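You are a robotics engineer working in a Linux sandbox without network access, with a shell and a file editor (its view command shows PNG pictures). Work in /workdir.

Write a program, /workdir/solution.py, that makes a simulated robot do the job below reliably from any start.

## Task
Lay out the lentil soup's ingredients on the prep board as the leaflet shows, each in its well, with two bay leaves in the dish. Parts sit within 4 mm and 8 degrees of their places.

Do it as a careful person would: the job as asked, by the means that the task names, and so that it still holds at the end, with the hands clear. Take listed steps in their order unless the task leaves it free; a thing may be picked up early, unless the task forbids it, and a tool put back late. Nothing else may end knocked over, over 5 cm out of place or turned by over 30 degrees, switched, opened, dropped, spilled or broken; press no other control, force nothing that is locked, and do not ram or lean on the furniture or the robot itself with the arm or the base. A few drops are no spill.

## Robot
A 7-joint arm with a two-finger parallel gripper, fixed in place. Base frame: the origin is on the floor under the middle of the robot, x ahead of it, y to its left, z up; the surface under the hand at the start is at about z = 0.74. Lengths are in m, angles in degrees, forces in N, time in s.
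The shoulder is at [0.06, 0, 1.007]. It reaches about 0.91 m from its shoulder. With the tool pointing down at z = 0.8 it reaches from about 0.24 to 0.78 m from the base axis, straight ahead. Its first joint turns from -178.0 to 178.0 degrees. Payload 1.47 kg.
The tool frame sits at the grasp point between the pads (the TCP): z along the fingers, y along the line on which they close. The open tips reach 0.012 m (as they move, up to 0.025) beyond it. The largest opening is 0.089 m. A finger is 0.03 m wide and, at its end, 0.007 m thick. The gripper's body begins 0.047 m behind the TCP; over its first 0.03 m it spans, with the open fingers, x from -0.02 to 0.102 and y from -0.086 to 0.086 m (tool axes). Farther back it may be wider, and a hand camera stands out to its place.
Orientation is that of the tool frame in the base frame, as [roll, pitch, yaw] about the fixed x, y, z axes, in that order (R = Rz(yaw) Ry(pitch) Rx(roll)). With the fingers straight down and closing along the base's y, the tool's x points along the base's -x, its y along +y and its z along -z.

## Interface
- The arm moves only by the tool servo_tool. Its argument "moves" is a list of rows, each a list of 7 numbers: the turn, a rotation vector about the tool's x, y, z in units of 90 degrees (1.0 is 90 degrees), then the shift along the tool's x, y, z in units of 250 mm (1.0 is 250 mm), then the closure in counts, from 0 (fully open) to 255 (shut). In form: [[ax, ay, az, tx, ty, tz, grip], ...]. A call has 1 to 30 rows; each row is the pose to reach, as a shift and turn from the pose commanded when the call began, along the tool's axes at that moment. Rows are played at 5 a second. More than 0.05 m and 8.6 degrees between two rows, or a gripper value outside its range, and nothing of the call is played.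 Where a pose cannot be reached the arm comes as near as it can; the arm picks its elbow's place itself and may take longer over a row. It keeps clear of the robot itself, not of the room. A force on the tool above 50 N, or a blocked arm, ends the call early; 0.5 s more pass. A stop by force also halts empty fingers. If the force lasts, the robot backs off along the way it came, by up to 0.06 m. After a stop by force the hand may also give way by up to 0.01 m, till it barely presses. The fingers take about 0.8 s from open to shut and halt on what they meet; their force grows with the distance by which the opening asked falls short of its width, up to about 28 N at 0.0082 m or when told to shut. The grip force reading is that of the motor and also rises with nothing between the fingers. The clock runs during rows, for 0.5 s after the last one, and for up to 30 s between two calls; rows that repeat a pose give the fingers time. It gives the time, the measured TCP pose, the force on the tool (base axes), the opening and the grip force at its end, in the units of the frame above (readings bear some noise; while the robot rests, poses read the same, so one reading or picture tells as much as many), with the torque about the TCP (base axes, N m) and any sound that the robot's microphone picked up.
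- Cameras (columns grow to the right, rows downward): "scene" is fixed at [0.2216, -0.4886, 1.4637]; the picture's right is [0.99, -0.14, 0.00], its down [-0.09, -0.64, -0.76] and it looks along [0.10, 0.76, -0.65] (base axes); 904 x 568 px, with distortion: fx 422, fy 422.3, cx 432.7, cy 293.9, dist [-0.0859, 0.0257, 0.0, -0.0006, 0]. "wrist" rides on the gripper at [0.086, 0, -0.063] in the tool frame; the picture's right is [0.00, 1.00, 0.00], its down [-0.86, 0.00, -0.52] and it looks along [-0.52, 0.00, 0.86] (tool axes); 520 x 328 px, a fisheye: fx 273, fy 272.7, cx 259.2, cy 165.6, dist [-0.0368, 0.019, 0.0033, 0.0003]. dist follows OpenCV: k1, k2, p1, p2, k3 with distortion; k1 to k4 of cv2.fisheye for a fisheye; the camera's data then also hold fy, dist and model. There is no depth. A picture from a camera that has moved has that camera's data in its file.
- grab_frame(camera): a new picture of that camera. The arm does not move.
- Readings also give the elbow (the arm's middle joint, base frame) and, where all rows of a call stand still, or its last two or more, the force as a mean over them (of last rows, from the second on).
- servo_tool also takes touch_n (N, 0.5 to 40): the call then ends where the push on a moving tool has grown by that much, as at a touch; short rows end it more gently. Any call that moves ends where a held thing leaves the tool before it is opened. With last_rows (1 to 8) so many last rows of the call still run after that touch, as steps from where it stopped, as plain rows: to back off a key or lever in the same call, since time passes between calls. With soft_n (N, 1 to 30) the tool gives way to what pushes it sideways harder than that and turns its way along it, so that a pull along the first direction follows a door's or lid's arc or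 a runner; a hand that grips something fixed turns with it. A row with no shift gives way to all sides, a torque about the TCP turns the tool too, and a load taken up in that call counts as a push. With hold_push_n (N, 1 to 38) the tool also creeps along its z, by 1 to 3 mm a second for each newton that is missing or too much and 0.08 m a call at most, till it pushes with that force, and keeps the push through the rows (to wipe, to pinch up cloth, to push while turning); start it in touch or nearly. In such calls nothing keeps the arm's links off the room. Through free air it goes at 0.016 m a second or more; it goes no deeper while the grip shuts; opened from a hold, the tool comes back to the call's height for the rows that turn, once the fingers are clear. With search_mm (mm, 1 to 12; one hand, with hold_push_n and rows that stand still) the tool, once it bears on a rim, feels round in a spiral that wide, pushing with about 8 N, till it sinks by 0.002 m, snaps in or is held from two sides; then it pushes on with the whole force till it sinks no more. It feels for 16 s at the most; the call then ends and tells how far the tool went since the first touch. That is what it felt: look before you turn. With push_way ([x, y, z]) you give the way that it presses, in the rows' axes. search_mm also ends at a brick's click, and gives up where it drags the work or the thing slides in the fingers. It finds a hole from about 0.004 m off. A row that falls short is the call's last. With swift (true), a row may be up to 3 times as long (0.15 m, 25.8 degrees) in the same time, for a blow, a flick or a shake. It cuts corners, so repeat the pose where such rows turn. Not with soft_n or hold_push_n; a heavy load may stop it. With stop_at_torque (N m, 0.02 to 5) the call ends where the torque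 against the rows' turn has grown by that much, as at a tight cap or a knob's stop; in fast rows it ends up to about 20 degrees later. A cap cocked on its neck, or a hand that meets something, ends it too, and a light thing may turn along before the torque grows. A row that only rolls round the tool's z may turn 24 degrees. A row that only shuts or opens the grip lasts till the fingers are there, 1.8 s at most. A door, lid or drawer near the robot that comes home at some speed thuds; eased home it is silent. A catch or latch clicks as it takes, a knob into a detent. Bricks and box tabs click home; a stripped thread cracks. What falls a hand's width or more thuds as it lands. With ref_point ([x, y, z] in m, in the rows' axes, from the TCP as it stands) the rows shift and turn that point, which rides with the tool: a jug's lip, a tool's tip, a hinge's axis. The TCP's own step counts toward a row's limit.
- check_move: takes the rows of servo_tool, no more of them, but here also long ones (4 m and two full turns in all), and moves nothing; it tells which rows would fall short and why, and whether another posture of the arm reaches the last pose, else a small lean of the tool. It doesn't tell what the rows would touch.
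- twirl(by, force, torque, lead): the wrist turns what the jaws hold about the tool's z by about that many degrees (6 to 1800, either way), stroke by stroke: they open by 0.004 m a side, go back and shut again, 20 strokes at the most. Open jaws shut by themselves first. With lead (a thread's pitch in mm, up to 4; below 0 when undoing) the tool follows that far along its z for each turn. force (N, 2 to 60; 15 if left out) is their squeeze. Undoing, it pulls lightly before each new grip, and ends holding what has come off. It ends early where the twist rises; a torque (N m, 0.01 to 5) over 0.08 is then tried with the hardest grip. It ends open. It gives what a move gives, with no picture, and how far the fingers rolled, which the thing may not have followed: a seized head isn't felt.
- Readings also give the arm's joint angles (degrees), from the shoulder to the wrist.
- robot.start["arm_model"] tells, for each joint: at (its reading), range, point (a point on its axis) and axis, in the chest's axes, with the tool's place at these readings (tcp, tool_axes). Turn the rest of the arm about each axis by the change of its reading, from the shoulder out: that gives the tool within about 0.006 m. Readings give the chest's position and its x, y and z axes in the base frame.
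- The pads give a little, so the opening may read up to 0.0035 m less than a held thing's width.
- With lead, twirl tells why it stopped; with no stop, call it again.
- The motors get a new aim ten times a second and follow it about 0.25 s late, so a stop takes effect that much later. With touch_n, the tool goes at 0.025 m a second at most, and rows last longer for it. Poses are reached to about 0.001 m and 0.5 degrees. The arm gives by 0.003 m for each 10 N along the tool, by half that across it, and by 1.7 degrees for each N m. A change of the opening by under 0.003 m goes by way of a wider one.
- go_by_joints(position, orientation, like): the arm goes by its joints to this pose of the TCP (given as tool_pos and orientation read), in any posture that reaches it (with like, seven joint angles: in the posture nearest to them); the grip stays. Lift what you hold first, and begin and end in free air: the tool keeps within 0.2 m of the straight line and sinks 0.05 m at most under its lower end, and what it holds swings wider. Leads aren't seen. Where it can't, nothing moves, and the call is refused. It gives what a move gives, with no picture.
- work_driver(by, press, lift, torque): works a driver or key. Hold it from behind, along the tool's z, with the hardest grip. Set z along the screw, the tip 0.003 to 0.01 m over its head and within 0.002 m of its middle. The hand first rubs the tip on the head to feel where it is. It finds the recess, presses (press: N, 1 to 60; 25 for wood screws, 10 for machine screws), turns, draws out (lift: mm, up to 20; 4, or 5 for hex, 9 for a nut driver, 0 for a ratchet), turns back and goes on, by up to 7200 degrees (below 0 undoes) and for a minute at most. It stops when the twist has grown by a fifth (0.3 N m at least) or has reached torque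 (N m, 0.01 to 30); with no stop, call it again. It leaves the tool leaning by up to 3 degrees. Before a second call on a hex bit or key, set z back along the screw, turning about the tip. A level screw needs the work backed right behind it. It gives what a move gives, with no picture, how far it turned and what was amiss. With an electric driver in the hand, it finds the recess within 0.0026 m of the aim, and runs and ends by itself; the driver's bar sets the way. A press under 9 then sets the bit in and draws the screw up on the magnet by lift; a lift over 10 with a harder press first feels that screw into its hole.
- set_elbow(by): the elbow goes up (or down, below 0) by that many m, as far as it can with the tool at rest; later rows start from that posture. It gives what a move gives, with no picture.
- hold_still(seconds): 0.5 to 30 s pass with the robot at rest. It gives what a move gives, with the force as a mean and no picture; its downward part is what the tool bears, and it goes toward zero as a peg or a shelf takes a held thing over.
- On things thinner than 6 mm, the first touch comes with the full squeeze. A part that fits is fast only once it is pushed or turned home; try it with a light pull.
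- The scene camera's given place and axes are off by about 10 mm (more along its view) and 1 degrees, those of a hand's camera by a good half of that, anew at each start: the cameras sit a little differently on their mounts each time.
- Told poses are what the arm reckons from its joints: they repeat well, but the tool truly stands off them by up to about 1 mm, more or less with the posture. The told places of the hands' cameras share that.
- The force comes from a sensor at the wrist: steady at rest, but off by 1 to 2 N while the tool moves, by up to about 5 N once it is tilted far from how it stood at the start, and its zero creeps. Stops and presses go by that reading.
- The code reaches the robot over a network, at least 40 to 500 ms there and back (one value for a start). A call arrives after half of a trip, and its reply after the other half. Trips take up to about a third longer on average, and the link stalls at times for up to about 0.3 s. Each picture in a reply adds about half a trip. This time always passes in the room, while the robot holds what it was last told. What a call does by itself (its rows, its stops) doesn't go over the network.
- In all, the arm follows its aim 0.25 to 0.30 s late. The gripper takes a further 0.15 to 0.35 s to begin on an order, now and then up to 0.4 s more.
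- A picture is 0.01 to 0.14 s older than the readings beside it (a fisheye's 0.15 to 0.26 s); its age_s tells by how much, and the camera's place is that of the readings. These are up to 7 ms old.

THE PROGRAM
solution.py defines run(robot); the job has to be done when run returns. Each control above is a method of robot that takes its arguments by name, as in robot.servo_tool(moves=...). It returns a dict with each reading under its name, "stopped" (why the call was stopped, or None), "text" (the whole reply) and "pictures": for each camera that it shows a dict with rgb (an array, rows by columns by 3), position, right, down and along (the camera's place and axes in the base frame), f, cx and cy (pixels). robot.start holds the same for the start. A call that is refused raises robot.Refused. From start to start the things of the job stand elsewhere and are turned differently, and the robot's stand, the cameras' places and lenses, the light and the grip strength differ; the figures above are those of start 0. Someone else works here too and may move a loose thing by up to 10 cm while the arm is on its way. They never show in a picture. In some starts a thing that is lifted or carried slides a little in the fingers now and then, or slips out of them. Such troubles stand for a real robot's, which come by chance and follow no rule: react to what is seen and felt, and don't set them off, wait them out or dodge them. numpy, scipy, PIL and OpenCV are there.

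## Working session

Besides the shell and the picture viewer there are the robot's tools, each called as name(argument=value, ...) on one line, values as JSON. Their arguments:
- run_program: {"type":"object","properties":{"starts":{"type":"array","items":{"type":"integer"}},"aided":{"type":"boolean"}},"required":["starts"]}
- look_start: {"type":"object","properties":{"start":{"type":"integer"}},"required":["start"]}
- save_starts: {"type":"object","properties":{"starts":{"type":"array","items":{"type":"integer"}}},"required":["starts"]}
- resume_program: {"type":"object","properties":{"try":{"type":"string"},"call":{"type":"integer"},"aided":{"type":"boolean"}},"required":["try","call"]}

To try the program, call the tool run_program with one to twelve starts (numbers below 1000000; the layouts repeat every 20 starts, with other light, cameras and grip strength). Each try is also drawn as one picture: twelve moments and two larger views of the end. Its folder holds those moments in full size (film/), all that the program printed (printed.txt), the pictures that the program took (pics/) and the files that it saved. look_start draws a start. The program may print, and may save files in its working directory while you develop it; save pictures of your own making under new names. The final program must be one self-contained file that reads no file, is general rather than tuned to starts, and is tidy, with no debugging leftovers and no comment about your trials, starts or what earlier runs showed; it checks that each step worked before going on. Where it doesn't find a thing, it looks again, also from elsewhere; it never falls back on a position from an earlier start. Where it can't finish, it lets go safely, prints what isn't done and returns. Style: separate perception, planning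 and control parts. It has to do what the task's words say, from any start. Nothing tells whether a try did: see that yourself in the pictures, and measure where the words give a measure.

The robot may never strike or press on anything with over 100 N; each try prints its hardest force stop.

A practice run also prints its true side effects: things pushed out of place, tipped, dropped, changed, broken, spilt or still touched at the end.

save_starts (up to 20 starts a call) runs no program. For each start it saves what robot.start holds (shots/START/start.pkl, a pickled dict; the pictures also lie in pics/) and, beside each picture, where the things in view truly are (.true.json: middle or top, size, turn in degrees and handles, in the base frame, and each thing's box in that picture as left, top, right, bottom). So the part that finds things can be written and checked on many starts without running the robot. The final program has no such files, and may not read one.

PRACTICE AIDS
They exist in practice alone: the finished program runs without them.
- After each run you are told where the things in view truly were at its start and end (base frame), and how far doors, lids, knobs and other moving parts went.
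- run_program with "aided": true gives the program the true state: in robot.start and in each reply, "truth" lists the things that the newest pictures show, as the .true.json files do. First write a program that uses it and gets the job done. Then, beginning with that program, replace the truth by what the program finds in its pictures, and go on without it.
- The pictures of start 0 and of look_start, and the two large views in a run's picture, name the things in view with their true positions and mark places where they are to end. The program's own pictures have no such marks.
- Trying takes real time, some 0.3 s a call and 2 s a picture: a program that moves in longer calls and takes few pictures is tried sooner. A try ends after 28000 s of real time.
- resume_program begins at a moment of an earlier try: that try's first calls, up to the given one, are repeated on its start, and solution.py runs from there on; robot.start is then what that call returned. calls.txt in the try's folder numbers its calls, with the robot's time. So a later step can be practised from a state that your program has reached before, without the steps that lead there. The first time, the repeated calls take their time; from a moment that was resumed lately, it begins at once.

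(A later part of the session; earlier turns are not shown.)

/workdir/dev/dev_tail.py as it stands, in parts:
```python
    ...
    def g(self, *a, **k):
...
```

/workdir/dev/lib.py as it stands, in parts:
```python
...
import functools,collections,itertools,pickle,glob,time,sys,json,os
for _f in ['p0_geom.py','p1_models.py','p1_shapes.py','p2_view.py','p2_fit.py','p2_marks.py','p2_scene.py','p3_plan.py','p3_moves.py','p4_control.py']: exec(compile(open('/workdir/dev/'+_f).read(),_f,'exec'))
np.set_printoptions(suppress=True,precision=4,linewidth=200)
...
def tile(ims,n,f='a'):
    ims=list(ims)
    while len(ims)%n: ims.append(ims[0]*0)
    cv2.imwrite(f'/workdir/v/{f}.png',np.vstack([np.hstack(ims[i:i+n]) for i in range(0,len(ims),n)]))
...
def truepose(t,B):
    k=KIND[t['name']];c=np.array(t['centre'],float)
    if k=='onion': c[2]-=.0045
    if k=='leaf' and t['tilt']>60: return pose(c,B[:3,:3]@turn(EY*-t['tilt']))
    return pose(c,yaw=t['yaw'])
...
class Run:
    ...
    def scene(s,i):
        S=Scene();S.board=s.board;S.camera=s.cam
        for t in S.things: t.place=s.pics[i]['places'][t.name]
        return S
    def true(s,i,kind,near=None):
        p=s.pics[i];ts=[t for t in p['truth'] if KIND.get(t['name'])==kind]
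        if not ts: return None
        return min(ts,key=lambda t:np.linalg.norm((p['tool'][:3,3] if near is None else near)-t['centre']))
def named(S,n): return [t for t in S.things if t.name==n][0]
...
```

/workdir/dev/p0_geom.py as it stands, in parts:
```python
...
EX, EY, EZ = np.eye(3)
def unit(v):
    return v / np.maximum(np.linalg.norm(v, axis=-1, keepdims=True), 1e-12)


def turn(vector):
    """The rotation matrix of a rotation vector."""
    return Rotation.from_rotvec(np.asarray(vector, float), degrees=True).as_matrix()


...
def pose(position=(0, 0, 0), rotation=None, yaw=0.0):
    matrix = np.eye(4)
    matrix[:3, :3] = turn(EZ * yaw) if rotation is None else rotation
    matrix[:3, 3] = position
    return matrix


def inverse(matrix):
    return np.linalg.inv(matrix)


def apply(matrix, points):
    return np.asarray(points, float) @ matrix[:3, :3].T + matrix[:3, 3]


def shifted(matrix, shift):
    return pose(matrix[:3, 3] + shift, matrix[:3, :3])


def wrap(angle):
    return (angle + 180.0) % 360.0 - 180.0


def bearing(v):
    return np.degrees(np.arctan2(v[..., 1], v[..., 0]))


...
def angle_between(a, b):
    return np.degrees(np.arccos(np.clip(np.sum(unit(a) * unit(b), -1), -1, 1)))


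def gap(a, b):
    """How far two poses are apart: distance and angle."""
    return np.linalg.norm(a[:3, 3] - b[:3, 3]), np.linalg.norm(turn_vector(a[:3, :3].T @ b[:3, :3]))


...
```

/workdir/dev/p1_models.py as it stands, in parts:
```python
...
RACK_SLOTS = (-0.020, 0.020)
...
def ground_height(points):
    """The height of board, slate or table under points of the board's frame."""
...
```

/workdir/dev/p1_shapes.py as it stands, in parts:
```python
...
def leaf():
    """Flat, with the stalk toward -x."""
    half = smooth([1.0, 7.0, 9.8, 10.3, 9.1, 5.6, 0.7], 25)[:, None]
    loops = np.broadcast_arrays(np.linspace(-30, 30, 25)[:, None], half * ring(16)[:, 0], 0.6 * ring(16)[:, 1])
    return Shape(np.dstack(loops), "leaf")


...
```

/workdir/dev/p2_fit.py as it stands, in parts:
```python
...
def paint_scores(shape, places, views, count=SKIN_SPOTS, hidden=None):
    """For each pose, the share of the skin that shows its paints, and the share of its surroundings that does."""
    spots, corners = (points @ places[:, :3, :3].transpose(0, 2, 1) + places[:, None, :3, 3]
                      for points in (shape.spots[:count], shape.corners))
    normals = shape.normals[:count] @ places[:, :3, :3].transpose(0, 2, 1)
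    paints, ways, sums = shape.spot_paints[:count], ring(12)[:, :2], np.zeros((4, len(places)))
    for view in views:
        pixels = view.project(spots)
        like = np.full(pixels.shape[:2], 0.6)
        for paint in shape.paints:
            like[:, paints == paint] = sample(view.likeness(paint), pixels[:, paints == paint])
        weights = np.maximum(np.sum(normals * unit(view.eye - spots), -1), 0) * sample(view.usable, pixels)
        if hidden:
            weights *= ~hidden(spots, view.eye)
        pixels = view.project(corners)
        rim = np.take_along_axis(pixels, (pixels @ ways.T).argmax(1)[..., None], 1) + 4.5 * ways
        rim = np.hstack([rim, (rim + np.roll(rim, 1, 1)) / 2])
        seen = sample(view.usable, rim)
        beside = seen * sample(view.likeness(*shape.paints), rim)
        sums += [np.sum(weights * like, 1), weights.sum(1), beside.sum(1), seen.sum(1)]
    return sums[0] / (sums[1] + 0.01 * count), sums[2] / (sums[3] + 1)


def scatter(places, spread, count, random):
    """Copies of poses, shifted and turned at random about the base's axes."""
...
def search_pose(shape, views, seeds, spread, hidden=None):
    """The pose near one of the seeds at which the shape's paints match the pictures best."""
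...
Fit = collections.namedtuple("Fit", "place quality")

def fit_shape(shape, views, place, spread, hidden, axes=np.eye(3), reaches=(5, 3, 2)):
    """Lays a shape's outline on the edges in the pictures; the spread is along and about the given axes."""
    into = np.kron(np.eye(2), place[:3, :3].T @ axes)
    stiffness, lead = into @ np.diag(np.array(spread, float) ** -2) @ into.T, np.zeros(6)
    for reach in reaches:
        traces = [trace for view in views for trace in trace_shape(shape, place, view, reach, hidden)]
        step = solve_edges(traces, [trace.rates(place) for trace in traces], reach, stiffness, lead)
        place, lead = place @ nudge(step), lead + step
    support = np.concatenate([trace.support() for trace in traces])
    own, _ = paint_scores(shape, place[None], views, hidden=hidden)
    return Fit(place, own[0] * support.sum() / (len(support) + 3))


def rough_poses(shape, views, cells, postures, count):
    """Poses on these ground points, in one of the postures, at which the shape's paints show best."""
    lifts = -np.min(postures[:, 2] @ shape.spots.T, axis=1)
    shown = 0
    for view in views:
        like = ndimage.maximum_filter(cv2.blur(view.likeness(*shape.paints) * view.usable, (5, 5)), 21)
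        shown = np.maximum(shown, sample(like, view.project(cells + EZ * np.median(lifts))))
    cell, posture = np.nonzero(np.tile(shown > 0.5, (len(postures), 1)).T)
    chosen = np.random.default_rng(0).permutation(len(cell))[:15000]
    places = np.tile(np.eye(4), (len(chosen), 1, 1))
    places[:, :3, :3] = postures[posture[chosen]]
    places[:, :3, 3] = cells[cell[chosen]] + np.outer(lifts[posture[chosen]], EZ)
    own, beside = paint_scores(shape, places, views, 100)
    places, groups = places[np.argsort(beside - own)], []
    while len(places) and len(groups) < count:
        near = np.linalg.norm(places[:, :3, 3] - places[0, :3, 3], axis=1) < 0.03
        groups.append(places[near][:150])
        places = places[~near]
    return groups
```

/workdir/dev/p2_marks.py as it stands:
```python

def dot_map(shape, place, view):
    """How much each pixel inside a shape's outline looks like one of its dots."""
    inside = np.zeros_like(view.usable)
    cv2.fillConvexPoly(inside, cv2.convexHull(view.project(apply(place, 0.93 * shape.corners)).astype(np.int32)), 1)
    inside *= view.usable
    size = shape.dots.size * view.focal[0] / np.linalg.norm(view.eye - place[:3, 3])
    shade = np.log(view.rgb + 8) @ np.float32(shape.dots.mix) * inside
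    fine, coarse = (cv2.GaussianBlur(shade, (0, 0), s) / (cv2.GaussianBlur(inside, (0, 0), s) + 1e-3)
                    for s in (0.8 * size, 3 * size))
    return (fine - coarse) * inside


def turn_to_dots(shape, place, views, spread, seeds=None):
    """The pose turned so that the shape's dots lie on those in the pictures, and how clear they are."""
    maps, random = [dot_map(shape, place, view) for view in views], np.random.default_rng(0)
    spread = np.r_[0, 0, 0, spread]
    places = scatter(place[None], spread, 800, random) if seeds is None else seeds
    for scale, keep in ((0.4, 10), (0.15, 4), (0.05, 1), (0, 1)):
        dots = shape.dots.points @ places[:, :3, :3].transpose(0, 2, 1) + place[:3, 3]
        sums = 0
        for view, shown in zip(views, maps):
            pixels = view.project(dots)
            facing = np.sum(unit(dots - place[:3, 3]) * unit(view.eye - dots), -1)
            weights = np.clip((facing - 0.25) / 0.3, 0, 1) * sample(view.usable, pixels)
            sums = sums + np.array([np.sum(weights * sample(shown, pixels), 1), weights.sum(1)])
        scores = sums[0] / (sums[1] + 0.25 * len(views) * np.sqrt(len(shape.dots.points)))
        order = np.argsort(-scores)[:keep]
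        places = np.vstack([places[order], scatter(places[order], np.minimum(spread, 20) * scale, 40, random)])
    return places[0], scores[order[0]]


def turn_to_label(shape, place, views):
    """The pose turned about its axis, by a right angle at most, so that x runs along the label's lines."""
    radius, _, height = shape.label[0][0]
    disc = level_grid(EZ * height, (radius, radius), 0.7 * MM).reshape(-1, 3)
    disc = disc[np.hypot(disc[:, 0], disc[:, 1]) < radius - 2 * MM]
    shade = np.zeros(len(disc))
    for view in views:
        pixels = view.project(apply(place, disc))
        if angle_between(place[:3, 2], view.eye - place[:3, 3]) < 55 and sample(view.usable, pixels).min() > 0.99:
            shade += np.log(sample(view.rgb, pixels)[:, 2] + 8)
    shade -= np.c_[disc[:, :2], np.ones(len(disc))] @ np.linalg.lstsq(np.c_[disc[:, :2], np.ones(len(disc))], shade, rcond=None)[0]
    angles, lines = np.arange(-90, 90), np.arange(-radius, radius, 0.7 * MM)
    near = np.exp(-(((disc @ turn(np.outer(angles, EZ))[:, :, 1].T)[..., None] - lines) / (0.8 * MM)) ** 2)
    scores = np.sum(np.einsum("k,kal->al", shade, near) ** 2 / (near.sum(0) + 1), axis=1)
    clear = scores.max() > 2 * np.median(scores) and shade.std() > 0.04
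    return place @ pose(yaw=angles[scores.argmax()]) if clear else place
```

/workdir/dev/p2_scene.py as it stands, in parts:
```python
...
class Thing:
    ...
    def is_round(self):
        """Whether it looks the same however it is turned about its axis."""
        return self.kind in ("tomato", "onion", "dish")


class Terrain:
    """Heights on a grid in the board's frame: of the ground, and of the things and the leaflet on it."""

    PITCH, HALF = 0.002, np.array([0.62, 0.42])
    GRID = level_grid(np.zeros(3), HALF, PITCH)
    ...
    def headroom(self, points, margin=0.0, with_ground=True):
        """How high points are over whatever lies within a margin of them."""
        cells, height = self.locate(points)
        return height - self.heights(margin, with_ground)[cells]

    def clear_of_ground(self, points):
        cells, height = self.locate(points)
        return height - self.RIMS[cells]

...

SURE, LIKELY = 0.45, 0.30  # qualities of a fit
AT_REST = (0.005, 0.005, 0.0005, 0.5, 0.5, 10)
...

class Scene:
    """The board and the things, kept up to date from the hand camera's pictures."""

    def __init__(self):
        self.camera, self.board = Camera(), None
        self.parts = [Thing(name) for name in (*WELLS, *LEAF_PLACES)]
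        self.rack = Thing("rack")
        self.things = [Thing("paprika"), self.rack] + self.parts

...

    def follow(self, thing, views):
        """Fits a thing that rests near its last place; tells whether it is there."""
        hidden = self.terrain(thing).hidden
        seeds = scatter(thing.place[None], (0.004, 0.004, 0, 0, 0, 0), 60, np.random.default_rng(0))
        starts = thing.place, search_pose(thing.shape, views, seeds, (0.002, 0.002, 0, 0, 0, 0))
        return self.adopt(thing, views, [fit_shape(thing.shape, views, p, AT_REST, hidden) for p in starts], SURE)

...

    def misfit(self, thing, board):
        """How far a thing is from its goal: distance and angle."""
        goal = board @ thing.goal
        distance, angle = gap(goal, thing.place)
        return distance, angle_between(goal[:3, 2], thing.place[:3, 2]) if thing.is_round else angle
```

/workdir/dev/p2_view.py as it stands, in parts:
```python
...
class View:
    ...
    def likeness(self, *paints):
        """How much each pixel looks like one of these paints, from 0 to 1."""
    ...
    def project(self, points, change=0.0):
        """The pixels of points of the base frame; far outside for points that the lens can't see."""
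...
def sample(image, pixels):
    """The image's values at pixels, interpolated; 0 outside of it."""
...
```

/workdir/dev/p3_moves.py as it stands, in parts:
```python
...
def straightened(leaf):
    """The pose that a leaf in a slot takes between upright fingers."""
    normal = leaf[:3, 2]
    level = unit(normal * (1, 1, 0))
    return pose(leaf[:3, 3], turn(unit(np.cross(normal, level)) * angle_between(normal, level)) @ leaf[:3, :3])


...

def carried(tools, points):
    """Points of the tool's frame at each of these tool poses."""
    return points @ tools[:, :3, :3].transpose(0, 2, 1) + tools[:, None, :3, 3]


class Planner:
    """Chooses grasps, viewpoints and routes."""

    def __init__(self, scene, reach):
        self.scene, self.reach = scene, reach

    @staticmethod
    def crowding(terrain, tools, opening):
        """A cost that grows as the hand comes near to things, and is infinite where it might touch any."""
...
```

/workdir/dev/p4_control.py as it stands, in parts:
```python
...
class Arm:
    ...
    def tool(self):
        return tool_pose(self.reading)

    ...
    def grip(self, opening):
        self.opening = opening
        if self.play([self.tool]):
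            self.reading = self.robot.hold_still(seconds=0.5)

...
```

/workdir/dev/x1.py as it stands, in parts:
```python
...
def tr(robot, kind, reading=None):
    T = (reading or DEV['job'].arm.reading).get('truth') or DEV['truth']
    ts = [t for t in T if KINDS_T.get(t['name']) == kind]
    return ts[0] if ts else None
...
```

```bash
cd /workdir/dev && mkdir -p old1 && cp p*.py dev_tail.py old1/ && python3 - <<'E'
s=open('p2_marks.py').read()
a=s.index('def turn_to_dots');b=s.index('def turn_to_label')
new='''def dot_scores(shape, places, views, maps):
    """For each pose, above 0 where the shape's dots show in the pictures, and below where they should and don't."""
    dots, sums = carried(places, shape.dots.points), 0
    for view, shown in zip(views, maps):
        pixels = view.project(dots)
        facing = np.sum(unit(dots - places[:, None, :3, 3]) * unit(view.eye - dots), -1)
        weights = np.clip((facing - 0.25) / 0.3, 0, 1) * sample(view.usable, pixels)
        sums = sums + np.array([np.sum(weights * (sample(shown, pixels) - FAINT_DOT), 1), weights.sum(1)])
    return sums[0] / (sums[1] + 0.25 * len(views) * np.sqrt(len(shape.dots.points)))


def turns_to_dots(shape, place, views, rotations, spread, count):
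    """A few poses near these rotations, well apart, at which the shape's dots match best; each with its score."""
    maps, random = [dot_map(shape, place, view) for view in views], np.random.default_rng(0)
    seeds = np.tile(place, (len(rotations), 1, 1))
    seeds[:, :3, :3] = rotations
    seeds, found = seeds[np.argsort(-dot_scores(shape, seeds, views, maps))], []
    while len(seeds) and len(found) < count:
        best, dots = seeds[:1], carried(seeds, shape.dots.points)
        for scale in (1, 0.4, 0.15):
            places = np.vstack([best, scatter(best, np.r_[0, 0, 0, spread] * scale, 100, random)])
            scores = dot_scores(shape, places, views, maps)
            best = places[[scores.argmax()]]
        found.append((best[0], scores.max()))
        seeds = seeds[np.linalg.norm(dots - dots[0], axis=-1).mean(1) > 0.010]
    return found


'''
s=s[:a]+new+s[b:]
s=s.replace('\n\ndef dot_map','\n\nFAINT_DOT = 0.07\n\n\ndef dot_map',1)
s=s.replace('''    shade -= np.c_[disc[:, :2], np.ones(len(disc))] @ np.linalg.lstsq(np.c_[disc[:, :2], np.ones(len(disc))], shade, rcond=None)[0]
''','''    shade -= disc @ np.linalg.lstsq(disc, shade, rcond=None)[0]
''')
open('p2_marks.py','w').write(s)

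s=open('p0_geom.py').read()
s=s.replace('''def shifted(matrix''','''def carried(matrices, points):
    """The same points at each of these poses."""
    return points @ matrices[:, :3, :3].transpose(0, 2, 1) + matrices[:, None, :3, 3]


def shifted(matrix''')
open('p0_geom.py','w').write(s)
s=open('p3_moves.py').read()
a=s.index('def carried');b=s.index('class Planner')
s=s[:a]+s[b:]
open('p3_moves.py','w').write(s)
s=open('p2_fit.py').read()
s=s.replace('''    spots, corners = (points @ places[:, :3, :3].transpose(0, 2, 1) + places[:, None, :3, 3]
                      for points in (shape.spots[:count], shape.corners))
''','''    spots, corners = carried(places, shape.spots[:count]), carried(places, shape.corners)
''')
open('p2_fit.py','w').write(s)

s=open('p2_scene.py').read()
a=s.index('SURE, LIKELY');b=s.index('class Scene')
s=s[:a]+'''SURE, LIKELY, FAINT = 0.45, 0.28, 0.08  # qualities of a fit
# How far a thing may be off its expected pose, along and about x, y and z.
AT_REST = np.array([0.005, 0.005, 0.0005, 0.5, 0.5, 10])
TUMBLED = np.array([0.005, 0.005, 0.005, 8, 8, 8])
IN_HAND = np.array([0.001, 0.0007, 0.004, 1.5, 3, 1.5])
# The turns about x, from the usual posture, in which things also come to rest.
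TUMBLES = {"jar": [90], "coriander": [90], "cumin": [90], "oregano": [90], "squash": [102]}


'''+s[b:]
a=s.index('    def follow(');b=s.index('    def misfit')
s=s[:a]+'''    def fit_at_rest(self, thing, views, place, hidden):
        """The fit of a thing that rests as at this pose, and near it."""
        spread = AT_REST * (1, 1, 1, 1, 1, 0.001 if thing.is_turned and thing.tilt_at(place) < 45 else 1)
        seeds = scatter(place[None], (0.004, 0.004, 0, 0, 0, 0), 60, np.random.default_rng(0))
        starts = place, search_pose(thing.shape, views, seeds, (0.002, 0.002, 0, 0, 0, 0), hidden)
        return best_fit(fit_shape(thing.shape, views, start, spread, hidden) for start in starts)

    def follow(self, thing, view):
        """Fits a thing that rests near its last place; tells whether it is there."""
        fit = self.fit_at_rest(thing, [view], thing.place, self.terrain(thing).hidden)
        if fit.quality > LIKELY:
            thing.place = pose(fit.place[:3, 3], thing.place[:3, :3]) if thing.shape.dots else fit.place
        return fit.quality > LIKELY

    def postures(self, thing):
        """For each way in which a thing rests, its rotations at the yaws that look different."""
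        return [self.board[:3, :3] @ turn(np.outer([0] if thing.is_turned and not tumble else range(0, 360, 15), EZ))
                @ turn(EX * tumble) for tumble in (0, *TUMBLES.get(thing.kind, ()))]

    def search(self, thing, views):
        """Fits of a thing on the free ground that these pictures show, the best first."""
        terrain, fits = self.terrain(thing), []
        for view, rotations in itertools.product(views, self.postures(thing)):
            cells = terrain.free_ground(view.eye, 0.24)
            for seeds in rough_poses(thing.shape, view, cells, rotations, 3):
                place = search_pose(thing.shape, [view], seeds, (0.004, 0.004, 0, 0, 0, 10 * (len(rotations) > 1)))
                if terrain.headroom(place[:3, 3], with_ground=False) > 0:
                    fits.append(self.fit_at_rest(thing, [view], place, terrain.hidden))
        return sorted(fits, key=lambda fit: -fit.quality)

    def search_rack(self, leaf, views):
        """Looks for a leaf that stands in a free slot of the rack; tells whether it is found."""
        rack, terrain = self.rack.place, self.terrain(leaf)
        rack = rack @ pose(yaw=180 * (rack[:3, 0] @ self.board[:3, 0] < 0))
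        for slot in RACK_SLOTS:
            seeds = np.array([rack @ pose([slot, aside, 0.022], turn(EY * (lean - 90)) @ turn(EZ * twist))
                              for aside in (-0.003, 0, 0.003) for lean in range(-12, 13, 6) for twist in (-6, 0, 6)])
            if all(t.place is None or gap(t.place, seeds[22])[0] > 0.015 for t in self.parts if t is not leaf):
                place = search_pose(leaf.shape, views, seeds, (0.001, 0.001, 0, 3, 3, 3), terrain.hidden)
                fit = fit_shape(leaf.shape, views, place, (0.003, 0.003, 0.001, 5, 5, 4), terrain.hidden)
                if fit.quality > LIKELY:
                    leaf.place = fit.place
                    return True
        return False

    def tumbled_fits(self, thing, views, hidden):
        """Fits of a thing near its last place that may have turned over, or lean on something."""
        shape, random = thing.shape, np.random.default_rng(0)
        for rotations in self.postures(thing):
            seeds = np.array([pose(thing.middle, rotation) for rotation in [thing.place[:3, :3], *rotations]])
            seeds = scatter(seeds, TUMBLED * 1.5, 1000 // len(seeds), random)
            place = search_pose(shape, views, seeds, TUMBLED, hidden)
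            if not shape.dots:
                yield fit_shape(shape, views, place, TUMBLED, hidden)
                continue
            place = fit_shape(shape, views, place, TUMBLED * (1, 1, 1, 0.01, 0.01, 0.01), hidden).place
            for place, score in turns_to_dots(shape, place, views, ANY_TURNS, (6, 6, 6), 8):
                place, quality = fit_shape(shape, views, place, TUMBLED * (1, 1, 1, 0.3, 0.3, 0.3), hidden)
                yield Fit(place, quality * (1 + 3 * score) / 1.25)

    def examine(self, thing, views):
        """Fits a thing near its last place, however it lies, to pictures from two sides; tells whether it is there."""
        terrain = self.terrain(thing)
        loose = best_fit(self.tumbled_fits(thing, views, terrain.hidden))
        starts = [thing.place, terrain.settled(thing, loose.place)]
        resting = best_fit(self.fit_at_rest(thing, views, start, terrain.hidden) for start in starts)
        fit = loose if loose.quality > 1.15 * resting.quality else resting
        if fit.quality > LIKELY:
            self.adopt(thing, fit.place, views)
        return fit.quality > LIKELY

    def adopt(self, thing, place, views):
        """Takes a pose as the thing's place, turned about the vertical to the thing's marks."""
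        if thing.shape.label:
            place = turn_to_label(thing.shape, place, views)
        elif thing.kind == "potato":
            rotations = turn(np.outer(range(0, 360, 3), EZ)) @ place[:3, :3]
            place = turns_to_dots(thing.shape, place, views, rotations, (0, 0, 2), 1)[0][0]
        thing.place = place

    def gone(self, view, near):
        """The things near a point that this picture should show and doesn't."""
        things = []
        for thing in self.things:
            if thing.place is not None and thing.kind != "leaf" and np.linalg.norm(thing.middle - near) < 0.2:
                hidden = self.terrain(thing).hidden
                spots = apply(thing.place, thing.shape.spots[thing.shape.normals @ thing.place[2, :3] > 0])
                seen = sample(view.usable, view.project(spots)) * ~hidden(spots, view.eye)
                if seen.mean() > 0.7 and paint_scores(thing.shape, thing.place[None], [view], hidden=hidden)[0] < 0.2:
                    things.append(thing)
        return things

    def in_hand(self, thing, view, tool, grip):
        """The fit of a thing between the fingers, in the tool's frame; it may have slid down from this grip."""
        spread = IN_HAND * (1, 1, 1, *[0.05 if thing.shape.dots else 1] * 3)
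        hidden, axes = self.terrain(thing).hidden, turn(EZ * (bearing(tool[:3, 1]) - 90))
        fits = [fit_shape(thing.shape, [view], shifted(tool @ grip, -EZ * slide), spread, hidden, axes, (4, 3, 2))
                for slide in (0, 0.004, 0.008, 0.012)]
        place, quality = max(fits, key=lambda fit: fit.quality + 0.02 * (fit is fits[0]))
        return Fit(inverse(tool) @ place, quality)

'''+s[b:]
open('p2_scene.py','w').write(s)
E
```

```text
(no output)
```

```bash
cd /workdir/dev && python3 - <<'E'
s=open('p2_scene.py').read()
a=s.index('    def tumbled_fits(');b=s.index('    def adopt(')
s=s[:a]+'''    def fit_freely(self, thing, views, hidden):
        """The fit of a thing near its last place that may have turned over, or lean on something."""
        shape, random, starts = thing.shape, np.random.default_rng(0), [thing.place]
        for rotations in self.postures(thing):
            seeds = np.array([pose(thing.middle, rotation) for rotation in rotations])
            starts.append(search_pose(shape, views, scatter(seeds, TUMBLED * 1.5, 1000 // len(seeds), random), TUMBLED, hidden))
        if not shape.dots:
            return best_fit(fit_shape(shape, views, start, TUMBLED, hidden) for start in starts)
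        place = best_fit(fit_shape(shape, views, start, TUMBLED * STIFF_TURNS, hidden) for start in starts).place
        rated = [(fit_shape(shape, views, turned, TUMBLED * STIFF_TURNS, hidden), 1 + 3 * score)
                 for turned, score in turns_to_dots(shape, place, views, ANY_TURNS, (6, 6, 6), 8)]
        return max(rated, key=lambda item: item[0].quality * item[1])[0]

    def settled(self, thing, place):
        """The nearest pose at which a thing rests on level ground."""
        up = place[2, :3]
        ups = [turn(EX * tumble)[2] for tumble in (0, *TUMBLES.get(thing.kind, ()))]
        if thing.is_turned:
            ups = ups @ turn(EZ * (90 - bearing(up)))
        rotation = place[:3, :3] @ turn_between(max(ups, key=up.dot), up)
        ground = self.board[2, 3] + ground_height(apply(inverse(self.board), place[None, :3, 3]))[0]
        return pose([*place[:2, 3], ground - np.min(thing.shape.spots @ rotation[2])], rotation)

    def examine(self, thing, views):
        """Fits a thing near its last place, however it lies, to pictures from two sides; tells whether it is there."""
        hidden = self.terrain(thing).hidden
        free = self.fit_freely(thing, views, hidden)
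        fits = [self.fit_at_rest(thing, views, start, hidden) for start in (thing.place, self.settled(thing, free.place))
                if angle_between(start[2, :3], free.place[2, :3]) < 15]
        fit = best_fit(fits + [Fit(free.place, free.quality / 1.15)])
        if fit.quality > LIKELY:
            self.adopt(thing, fit.place, views)
        return fit.quality > LIKELY

'''+s[b:]
s=s.replace("0.001 if thing.is_turned and thing.tilt_at(place) < 45 else 1)","0.001 if thing.is_turned and place[2, 2] > 0.9 else 1)")
s=s.replace('''# The turns about x''','''STIFF_TURNS = np.array([1, 1, 1, 0.05, 0.05, 0.05])
ANY_TURNS = Rotation.random(12000, random_state=0).as_matrix()
# The turns about x''')
s=s.replace("spread = IN_HAND * (1, 1, 1, *[0.05 if thing.shape.dots else 1] * 3)","spread = IN_HAND * STIFF_TURNS if thing.shape.dots else IN_HAND")
s=s.replace('''        return self.kind in ("tomato", "onion", "dish")
''','''        return self.kind in ("tomato", "onion", "dish")

    @property
    def is_turned(self):
        """Whether its outline does."""
        return self.is_round or bool(self.shape.label)
''')
s=s.replace('''    def clear_of_ground(''','''    def free_ground(self, near, radius):
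        """Points of the ground round a point that have nothing on them."""
        points = (self.GRID + EZ * self.GROUND[..., None])[::3, ::3][(self.tops < self.GROUND)[::3, ::3]]
        points = apply(inverse(self.into), points)
        return points[np.linalg.norm(points[:, :2] - near[:2], axis=1) < radius]

    def clear_of_ground(''')
open('p2_scene.py','w').write(s)

s=open('p2_fit.py').read()
s=s.replace('''def fit_shape(''','''def best_fit(fits):
    return max(fits, key=lambda fit: fit.quality)


def fit_shape(''')
s=s.replace("def rough_poses(shape, views, cells, postures, count):","def rough_poses(shape, view, cells, postures, count):")
s=s.replace('''    shown = 0
    for view in views:
        like = ndimage.maximum_filter(cv2.blur(view.likeness(*shape.paints) * view.usable, (5, 5)), 21)
        shown = np.maximum(shown, sample(like, view.project(cells + EZ * np.median(lifts))))
''','''    like = ndimage.maximum_filter(cv2.blur(view.likeness(*shape.paints) * view.usable, (5, 5)), 21)
    shown = sample(like, view.project(cells + EZ * np.median(lifts)))
''')
s=s.replace("paint_scores(shape, places, views, 100)","paint_scores(shape, places, [view], 100)")
open('p2_fit.py','w').write(s)

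s=open('p0_geom.py').read()
s=s.replace('''def gap(a, b):''','''def turn_between(a, b):
    """The least rotation that takes one direction into another."""
    return turn(unit(np.cross(a, b)) * angle_between(a, b))


def gap(a, b):''')
open('p0_geom.py','w').write(s)
s=open('p3_moves.py').read()
s=s.replace('''    normal = leaf[:3, 2]
    level = unit(normal * (1, 1, 0))
    return pose(leaf[:3, 3], turn(unit(np.cross(normal, level)) * angle_between(normal, level)) @ leaf[:3, :3])
''','''    return pose(leaf[:3, 3], turn_between(leaf[:3, 2], leaf[:3, 2] * (1, 1, 0)) @ leaf[:3, :3])
''')
open('p3_moves.py','w').write(s)
E
cat > t10.py <<'E'
from lib import *
for name in sys.argv[1:]:
    r=Run(name);seen=collections.Counter()
    for i,p in enumerate(r.pics[:-1]):
        if p['tag']=='inspect' and r.pics[i+1]['tag']=='inspect' and seen[p['cur']]<2:
            seen[p['cur']]+=1
            S=r.scene(i);t=named(S,p['cur']);V=[r.view(i),r.view(i+1)];tr=r.true(i,t.kind,t.middle);T=truepose(tr,r.board);t0=time.time()
            h=S.terrain(t).hidden;f=S.fit_freely(t,V,h);g=S.fit_at_rest(t,V,t.place,h);ok=S.examine(t,V)
            e=lambda P:'(%4.1f %4.1f %4.1f y%3.0f t%2.0f)'%(*(r.board[:3,:3].T@(P[:3,3]-T[:3,3])*1000),0 if t.is_round else wrap(bearing(P[:3,0])-tr['yaw']),angle_between(P[:3,2],EZ))
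            print(name[4:],i,'%-13s'%t.name,'free %.2f'%f.quality,e(f.place),'rest %.2f'%g.quality,ok,e(t.place),'tt',tr['tilt'],'%.1fs'%(time.time()-t0))
E
python3 t10.py 011_start0 011_start2 011_start7
```

```text
start0 10 jar           free 0.76 ( 0.5  0.3 -0.6 y -0 t 0) rest 0.75 True ( 0.6  0.3 -0.6 y -3 t 0) tt 0 4.0s
start0 15 coriander     free 0.69 ( 0.3  0.2 -0.1 y  0 t 0) rest 0.65 True ( 0.3  0.2 -0.1 y  0 t 0) tt 0 3.5s
start0 20 cumin         free 0.58 ( 0.3 -0.3  0.2 y -1 t 0) rest 0.57 True ( 0.4 -0.3  0.2 y -0 t 0) tt 0 3.6s
start0 25 oregano       free 0.62 ( 0.4 -0.7  0.3 y -1 t 1) rest 0.63 True ( 0.5 -0.4  0.3 y  0 t 0) tt 0 3.5s
start0 32 oregano       free 0.63 ( 0.1 -0.8 -0.1 y -4 t 1) rest 0.62 True ( 0.2 -0.6 -0.1 y -1 t 0) tt 0 3.5s
start0 62 tomato        free 0.80 ( 0.3 -0.5 -0.9 y  0 t 4) rest 0.79 True ( 0.3 -0.3 -0.8 y  0 t 0) tt 0 2.5s
start0 67 onion         free 0.89 ( 0.1  0.2 -0.6 y  0 t 8) rest 0.89 True ( 0.0 -0.2 -0.6 y  0 t 0) tt 0 2.5s
start0 72 first potato  free 0.75 ( 0.4 -0.5 -0.4 y -1 t 1) rest 0.74 True ( 0.5 -0.5 -0.4 y -1 t 0) tt 5 2.6s
start0 77 second potato free 0.82 ( 0.2 -0.7 -0.8 y  0 t 2) rest 0.82 True ( 0.3 -0.7 -0.7 y -0 t 0) tt 5 2.6s
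start0 82 squash        free 0.60 ( 0.8 -0.7 -1.1 y  0 t 1) rest 0.58 True ( 0.6 -0.7 -0.9 y  0 t 0) tt 0 3.9s
start0 87 sausage       free 0.77 ( 0.1  0.3  0.4 y -0 t17) rest 0.78 True ( 0.1  0.3  0.4 y -0 t17) tt 10 1.7s
start0 92 sausage       free 0.78 (-0.5  0.1 -0.1 y  0 t 4) rest 0.78 True (-0.6  0.1 -0.2 y  0 t 0) tt 11 2.5s
start0 97 dish          free 0.88 ( 1.2 -0.0  0.3 y  0 t 0) rest 0.88 True ( 1.2 -0.0  0.3 y  0 t 0) tt 0 2.4s
start0 101 first leaf    free 0.85 ( 0.5 -0.1 -0.2 y  1 t 4) rest 0.81 True ( 0.5 -0.1 -0.2 y  0 t 0) tt 3 2.2s
start0 105 second leaf   free 0.87 ( 0.2 -0.1 -0.6 y  1 t 4) rest 0.85 True ( 0.2 -0.1 -0.5 y  0 t 0) tt 3 2.1s
start2 13 jar           free 0.68 (-0.5  0.3 -1.0 y  5 t 0) rest 0.67 True (-0.5  0.3 -1.0 y -2 t 0) tt 0 4.0s
start2 18 coriander     free 0.65 (-0.3 -0.6 -0.2 y  7 t 0) rest 0.64 True (-0.3 -0.6 -0.2 y  0 t 0) tt 0 3.5s
start2 26 cumin         free 0.54 (-0.3 -0.6  0.3 y -0 t 1) rest 0.56 True (-0.3 -0.4  0.3 y -0 t 0) tt 0 3.4s
start2 31 oregano       free 0.63 (-0.3 -0.4  0.3 y  0 t 0) rest 0.63 True (-0.3 -0.4  0.3 y -0 t 0) tt 0 3.7s
start2 38 oregano       free 0.62 (-0.2 -0.5 -0.1 y  2 t 0) rest 0.61 True (-0.3 -0.4 -0.1 y -1 t 0) tt 0 3.7s
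start2 71 tomato        free 0.77 ( 0.0 -0.3 -0.9 y  0 t 3) rest 0.78 True ( 0.1 -0.2 -0.9 y  0 t 0) tt 0 2.7s
start2 76 onion         free 0.82 (-0.7  0.3 -0.8 y  0 t 5) rest 0.87 True (-0.5  0.4 -0.7 y  0 t 0) tt 0 2.6s
start2 81 first potato  free 0.83 (-0.5 -0.7 -0.9 y -0 t 1) rest 0.83 True (-0.5 -0.6 -0.8 y -2 t 0) tt 5 2.7s
start2 86 second potato free 0.81 ( 0.0 -0.2 -0.9 y  0 t 2) rest 0.84 True ( 0.1 -0.2 -0.8 y  0 t 0) tt 5 2.6s
start2 91 squash        free 0.60 ( 0.3 -1.0 -0.1 y -1 t 3) rest 0.58 True (-0.4 -1.0 -0.1 y  0 t 1) tt 0 3.9s
start2 96 sausage       free 0.74 (-1.0 -0.4 -0.0 y  0 t14) rest 0.72 True (-0.9 -0.4 -0.1 y  0 t 0) tt 9 2.5s
start2 101 sausage       free 0.71 (-0.7 -0.2 -0.2 y -0 t 1) rest 0.70 True (-0.6 -0.2 -0.3 y -0 t 0) tt 11 2.5s
start2 107 dish          free 0.89 (-0.3 -0.1  0.4 y  0 t 0) rest 0.89 True (-0.3 -0.1  0.4 y  0 t 0) tt 0 2.2s
start2 111 first leaf    free 0.85 (-1.0 -0.5 -0.6 y  1 t 4) rest 0.83 True (-1.0 -0.4 -0.5 y  0 t 0) tt 3 2.2s
start2 115 second leaf   free 0.85 (-0.8  0.1 -0.5 y  1 t 5) rest 0.78 True (-0.7  0.2 -0.4 y  1 t 1) tt 3 2.2s
start7 10 jar           free 0.62 (-0.7  1.3  0.2 y-24 t 1) rest 0.63 True (-0.2  1.2  0.1 y -0 t 1) tt 0 3.9s
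start7 15 jar           free 0.68 ( 0.2  1.1 -0.3 y-11 t 0) rest 0.67 True ( 0.2  1.1 -0.2 y -1 t 0) tt 0 4.0s
start7 27 coriander     free 0.64 ( 0.1  0.3  0.5 y -0 t 0) rest 0.64 True ( 0.1  0.3  0.5 y -1 t 0) tt 0 3.4s
start7 44 cumin         free 0.55 ( 0.2  0.9  0.2 y  4 t 0) rest 0.55 True ( 0.2  0.9  0.2 y  1 t 0) tt 0 3.5s
start7 49 oregano       free 0.62 ( 0.1 -0.1  0.6 y  3 t 0) rest 0.62 True ( 0.1 -0.0  0.6 y  1 t 0) tt 0 3.5s
start7 56 oregano       free 0.61 ( 0.2 -0.2  0.4 y 21 t 0) rest 0.61 True ( 0.2 -0.1  0.4 y -0 t 0) tt 0 3.5s
start7 89 tomato        free 0.74 (-0.2  0.2 -0.4 y  0 t 3) rest 0.73 True (-0.2  0.4 -0.4 y  0 t 0) tt 0 2.5s
start7 99 tomato        free 0.65 ( 0.2  0.6 -1.1 y  0 t 3) rest 0.63 True ( 0.3  0.8 -1.0 y  0 t 0) tt 0 2.5s
start7 122 onion         free 0.91 (-0.5  0.5 -0.6 y  0 t 5) rest 0.91 True (-0.3  0.7 -0.4 y  0 t 0) tt 0 2.5s
start7 127 first potato  free 0.79 ( 0.3  0.1 -0.5 y -1 t 1) rest 0.78 True ( 0.3  0.1 -0.4 y -2 t 0) tt 5 2.6s
start7 132 second potato free 0.76 ( 0.3 -0.7 -0.9 y -1 t 2) rest 0.79 True ( 0.3 -0.6 -0.8 y -1 t 0) tt 5 2.6s
start7 137 squash        free 0.61 (-1.0 -0.2  0.6 y  1 t 3) rest 0.59 True (-0.3 -0.1  0.7 y  0 t 1) tt 0 3.9s
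start7 142 sausage       free 0.77 (-0.3  0.5  0.3 y  0 t 3) rest 0.77 True (-0.3  0.5  0.2 y  0 t 0) tt 0 2.4s
start7 147 dish          free 0.80 ( 0.3  0.1  1.1 y  0 t 0) rest 0.80 True ( 0.3  0.1  1.1 y  0 t 0) tt 0 2.2s
start7 151 first leaf    free 0.82 (-0.4  0.1 -0.0 y  0 t 4) rest 0.78 True (-0.4  0.1  0.0 y  0 t 1) tt 3 2.1s
start7 155 second leaf   free 0.81 (-0.0  0.5  0.3 y  1 t 4) rest 0.77 True ( 0.1  0.5  0.3 y  1 t 1) tt 3 2.1s
```

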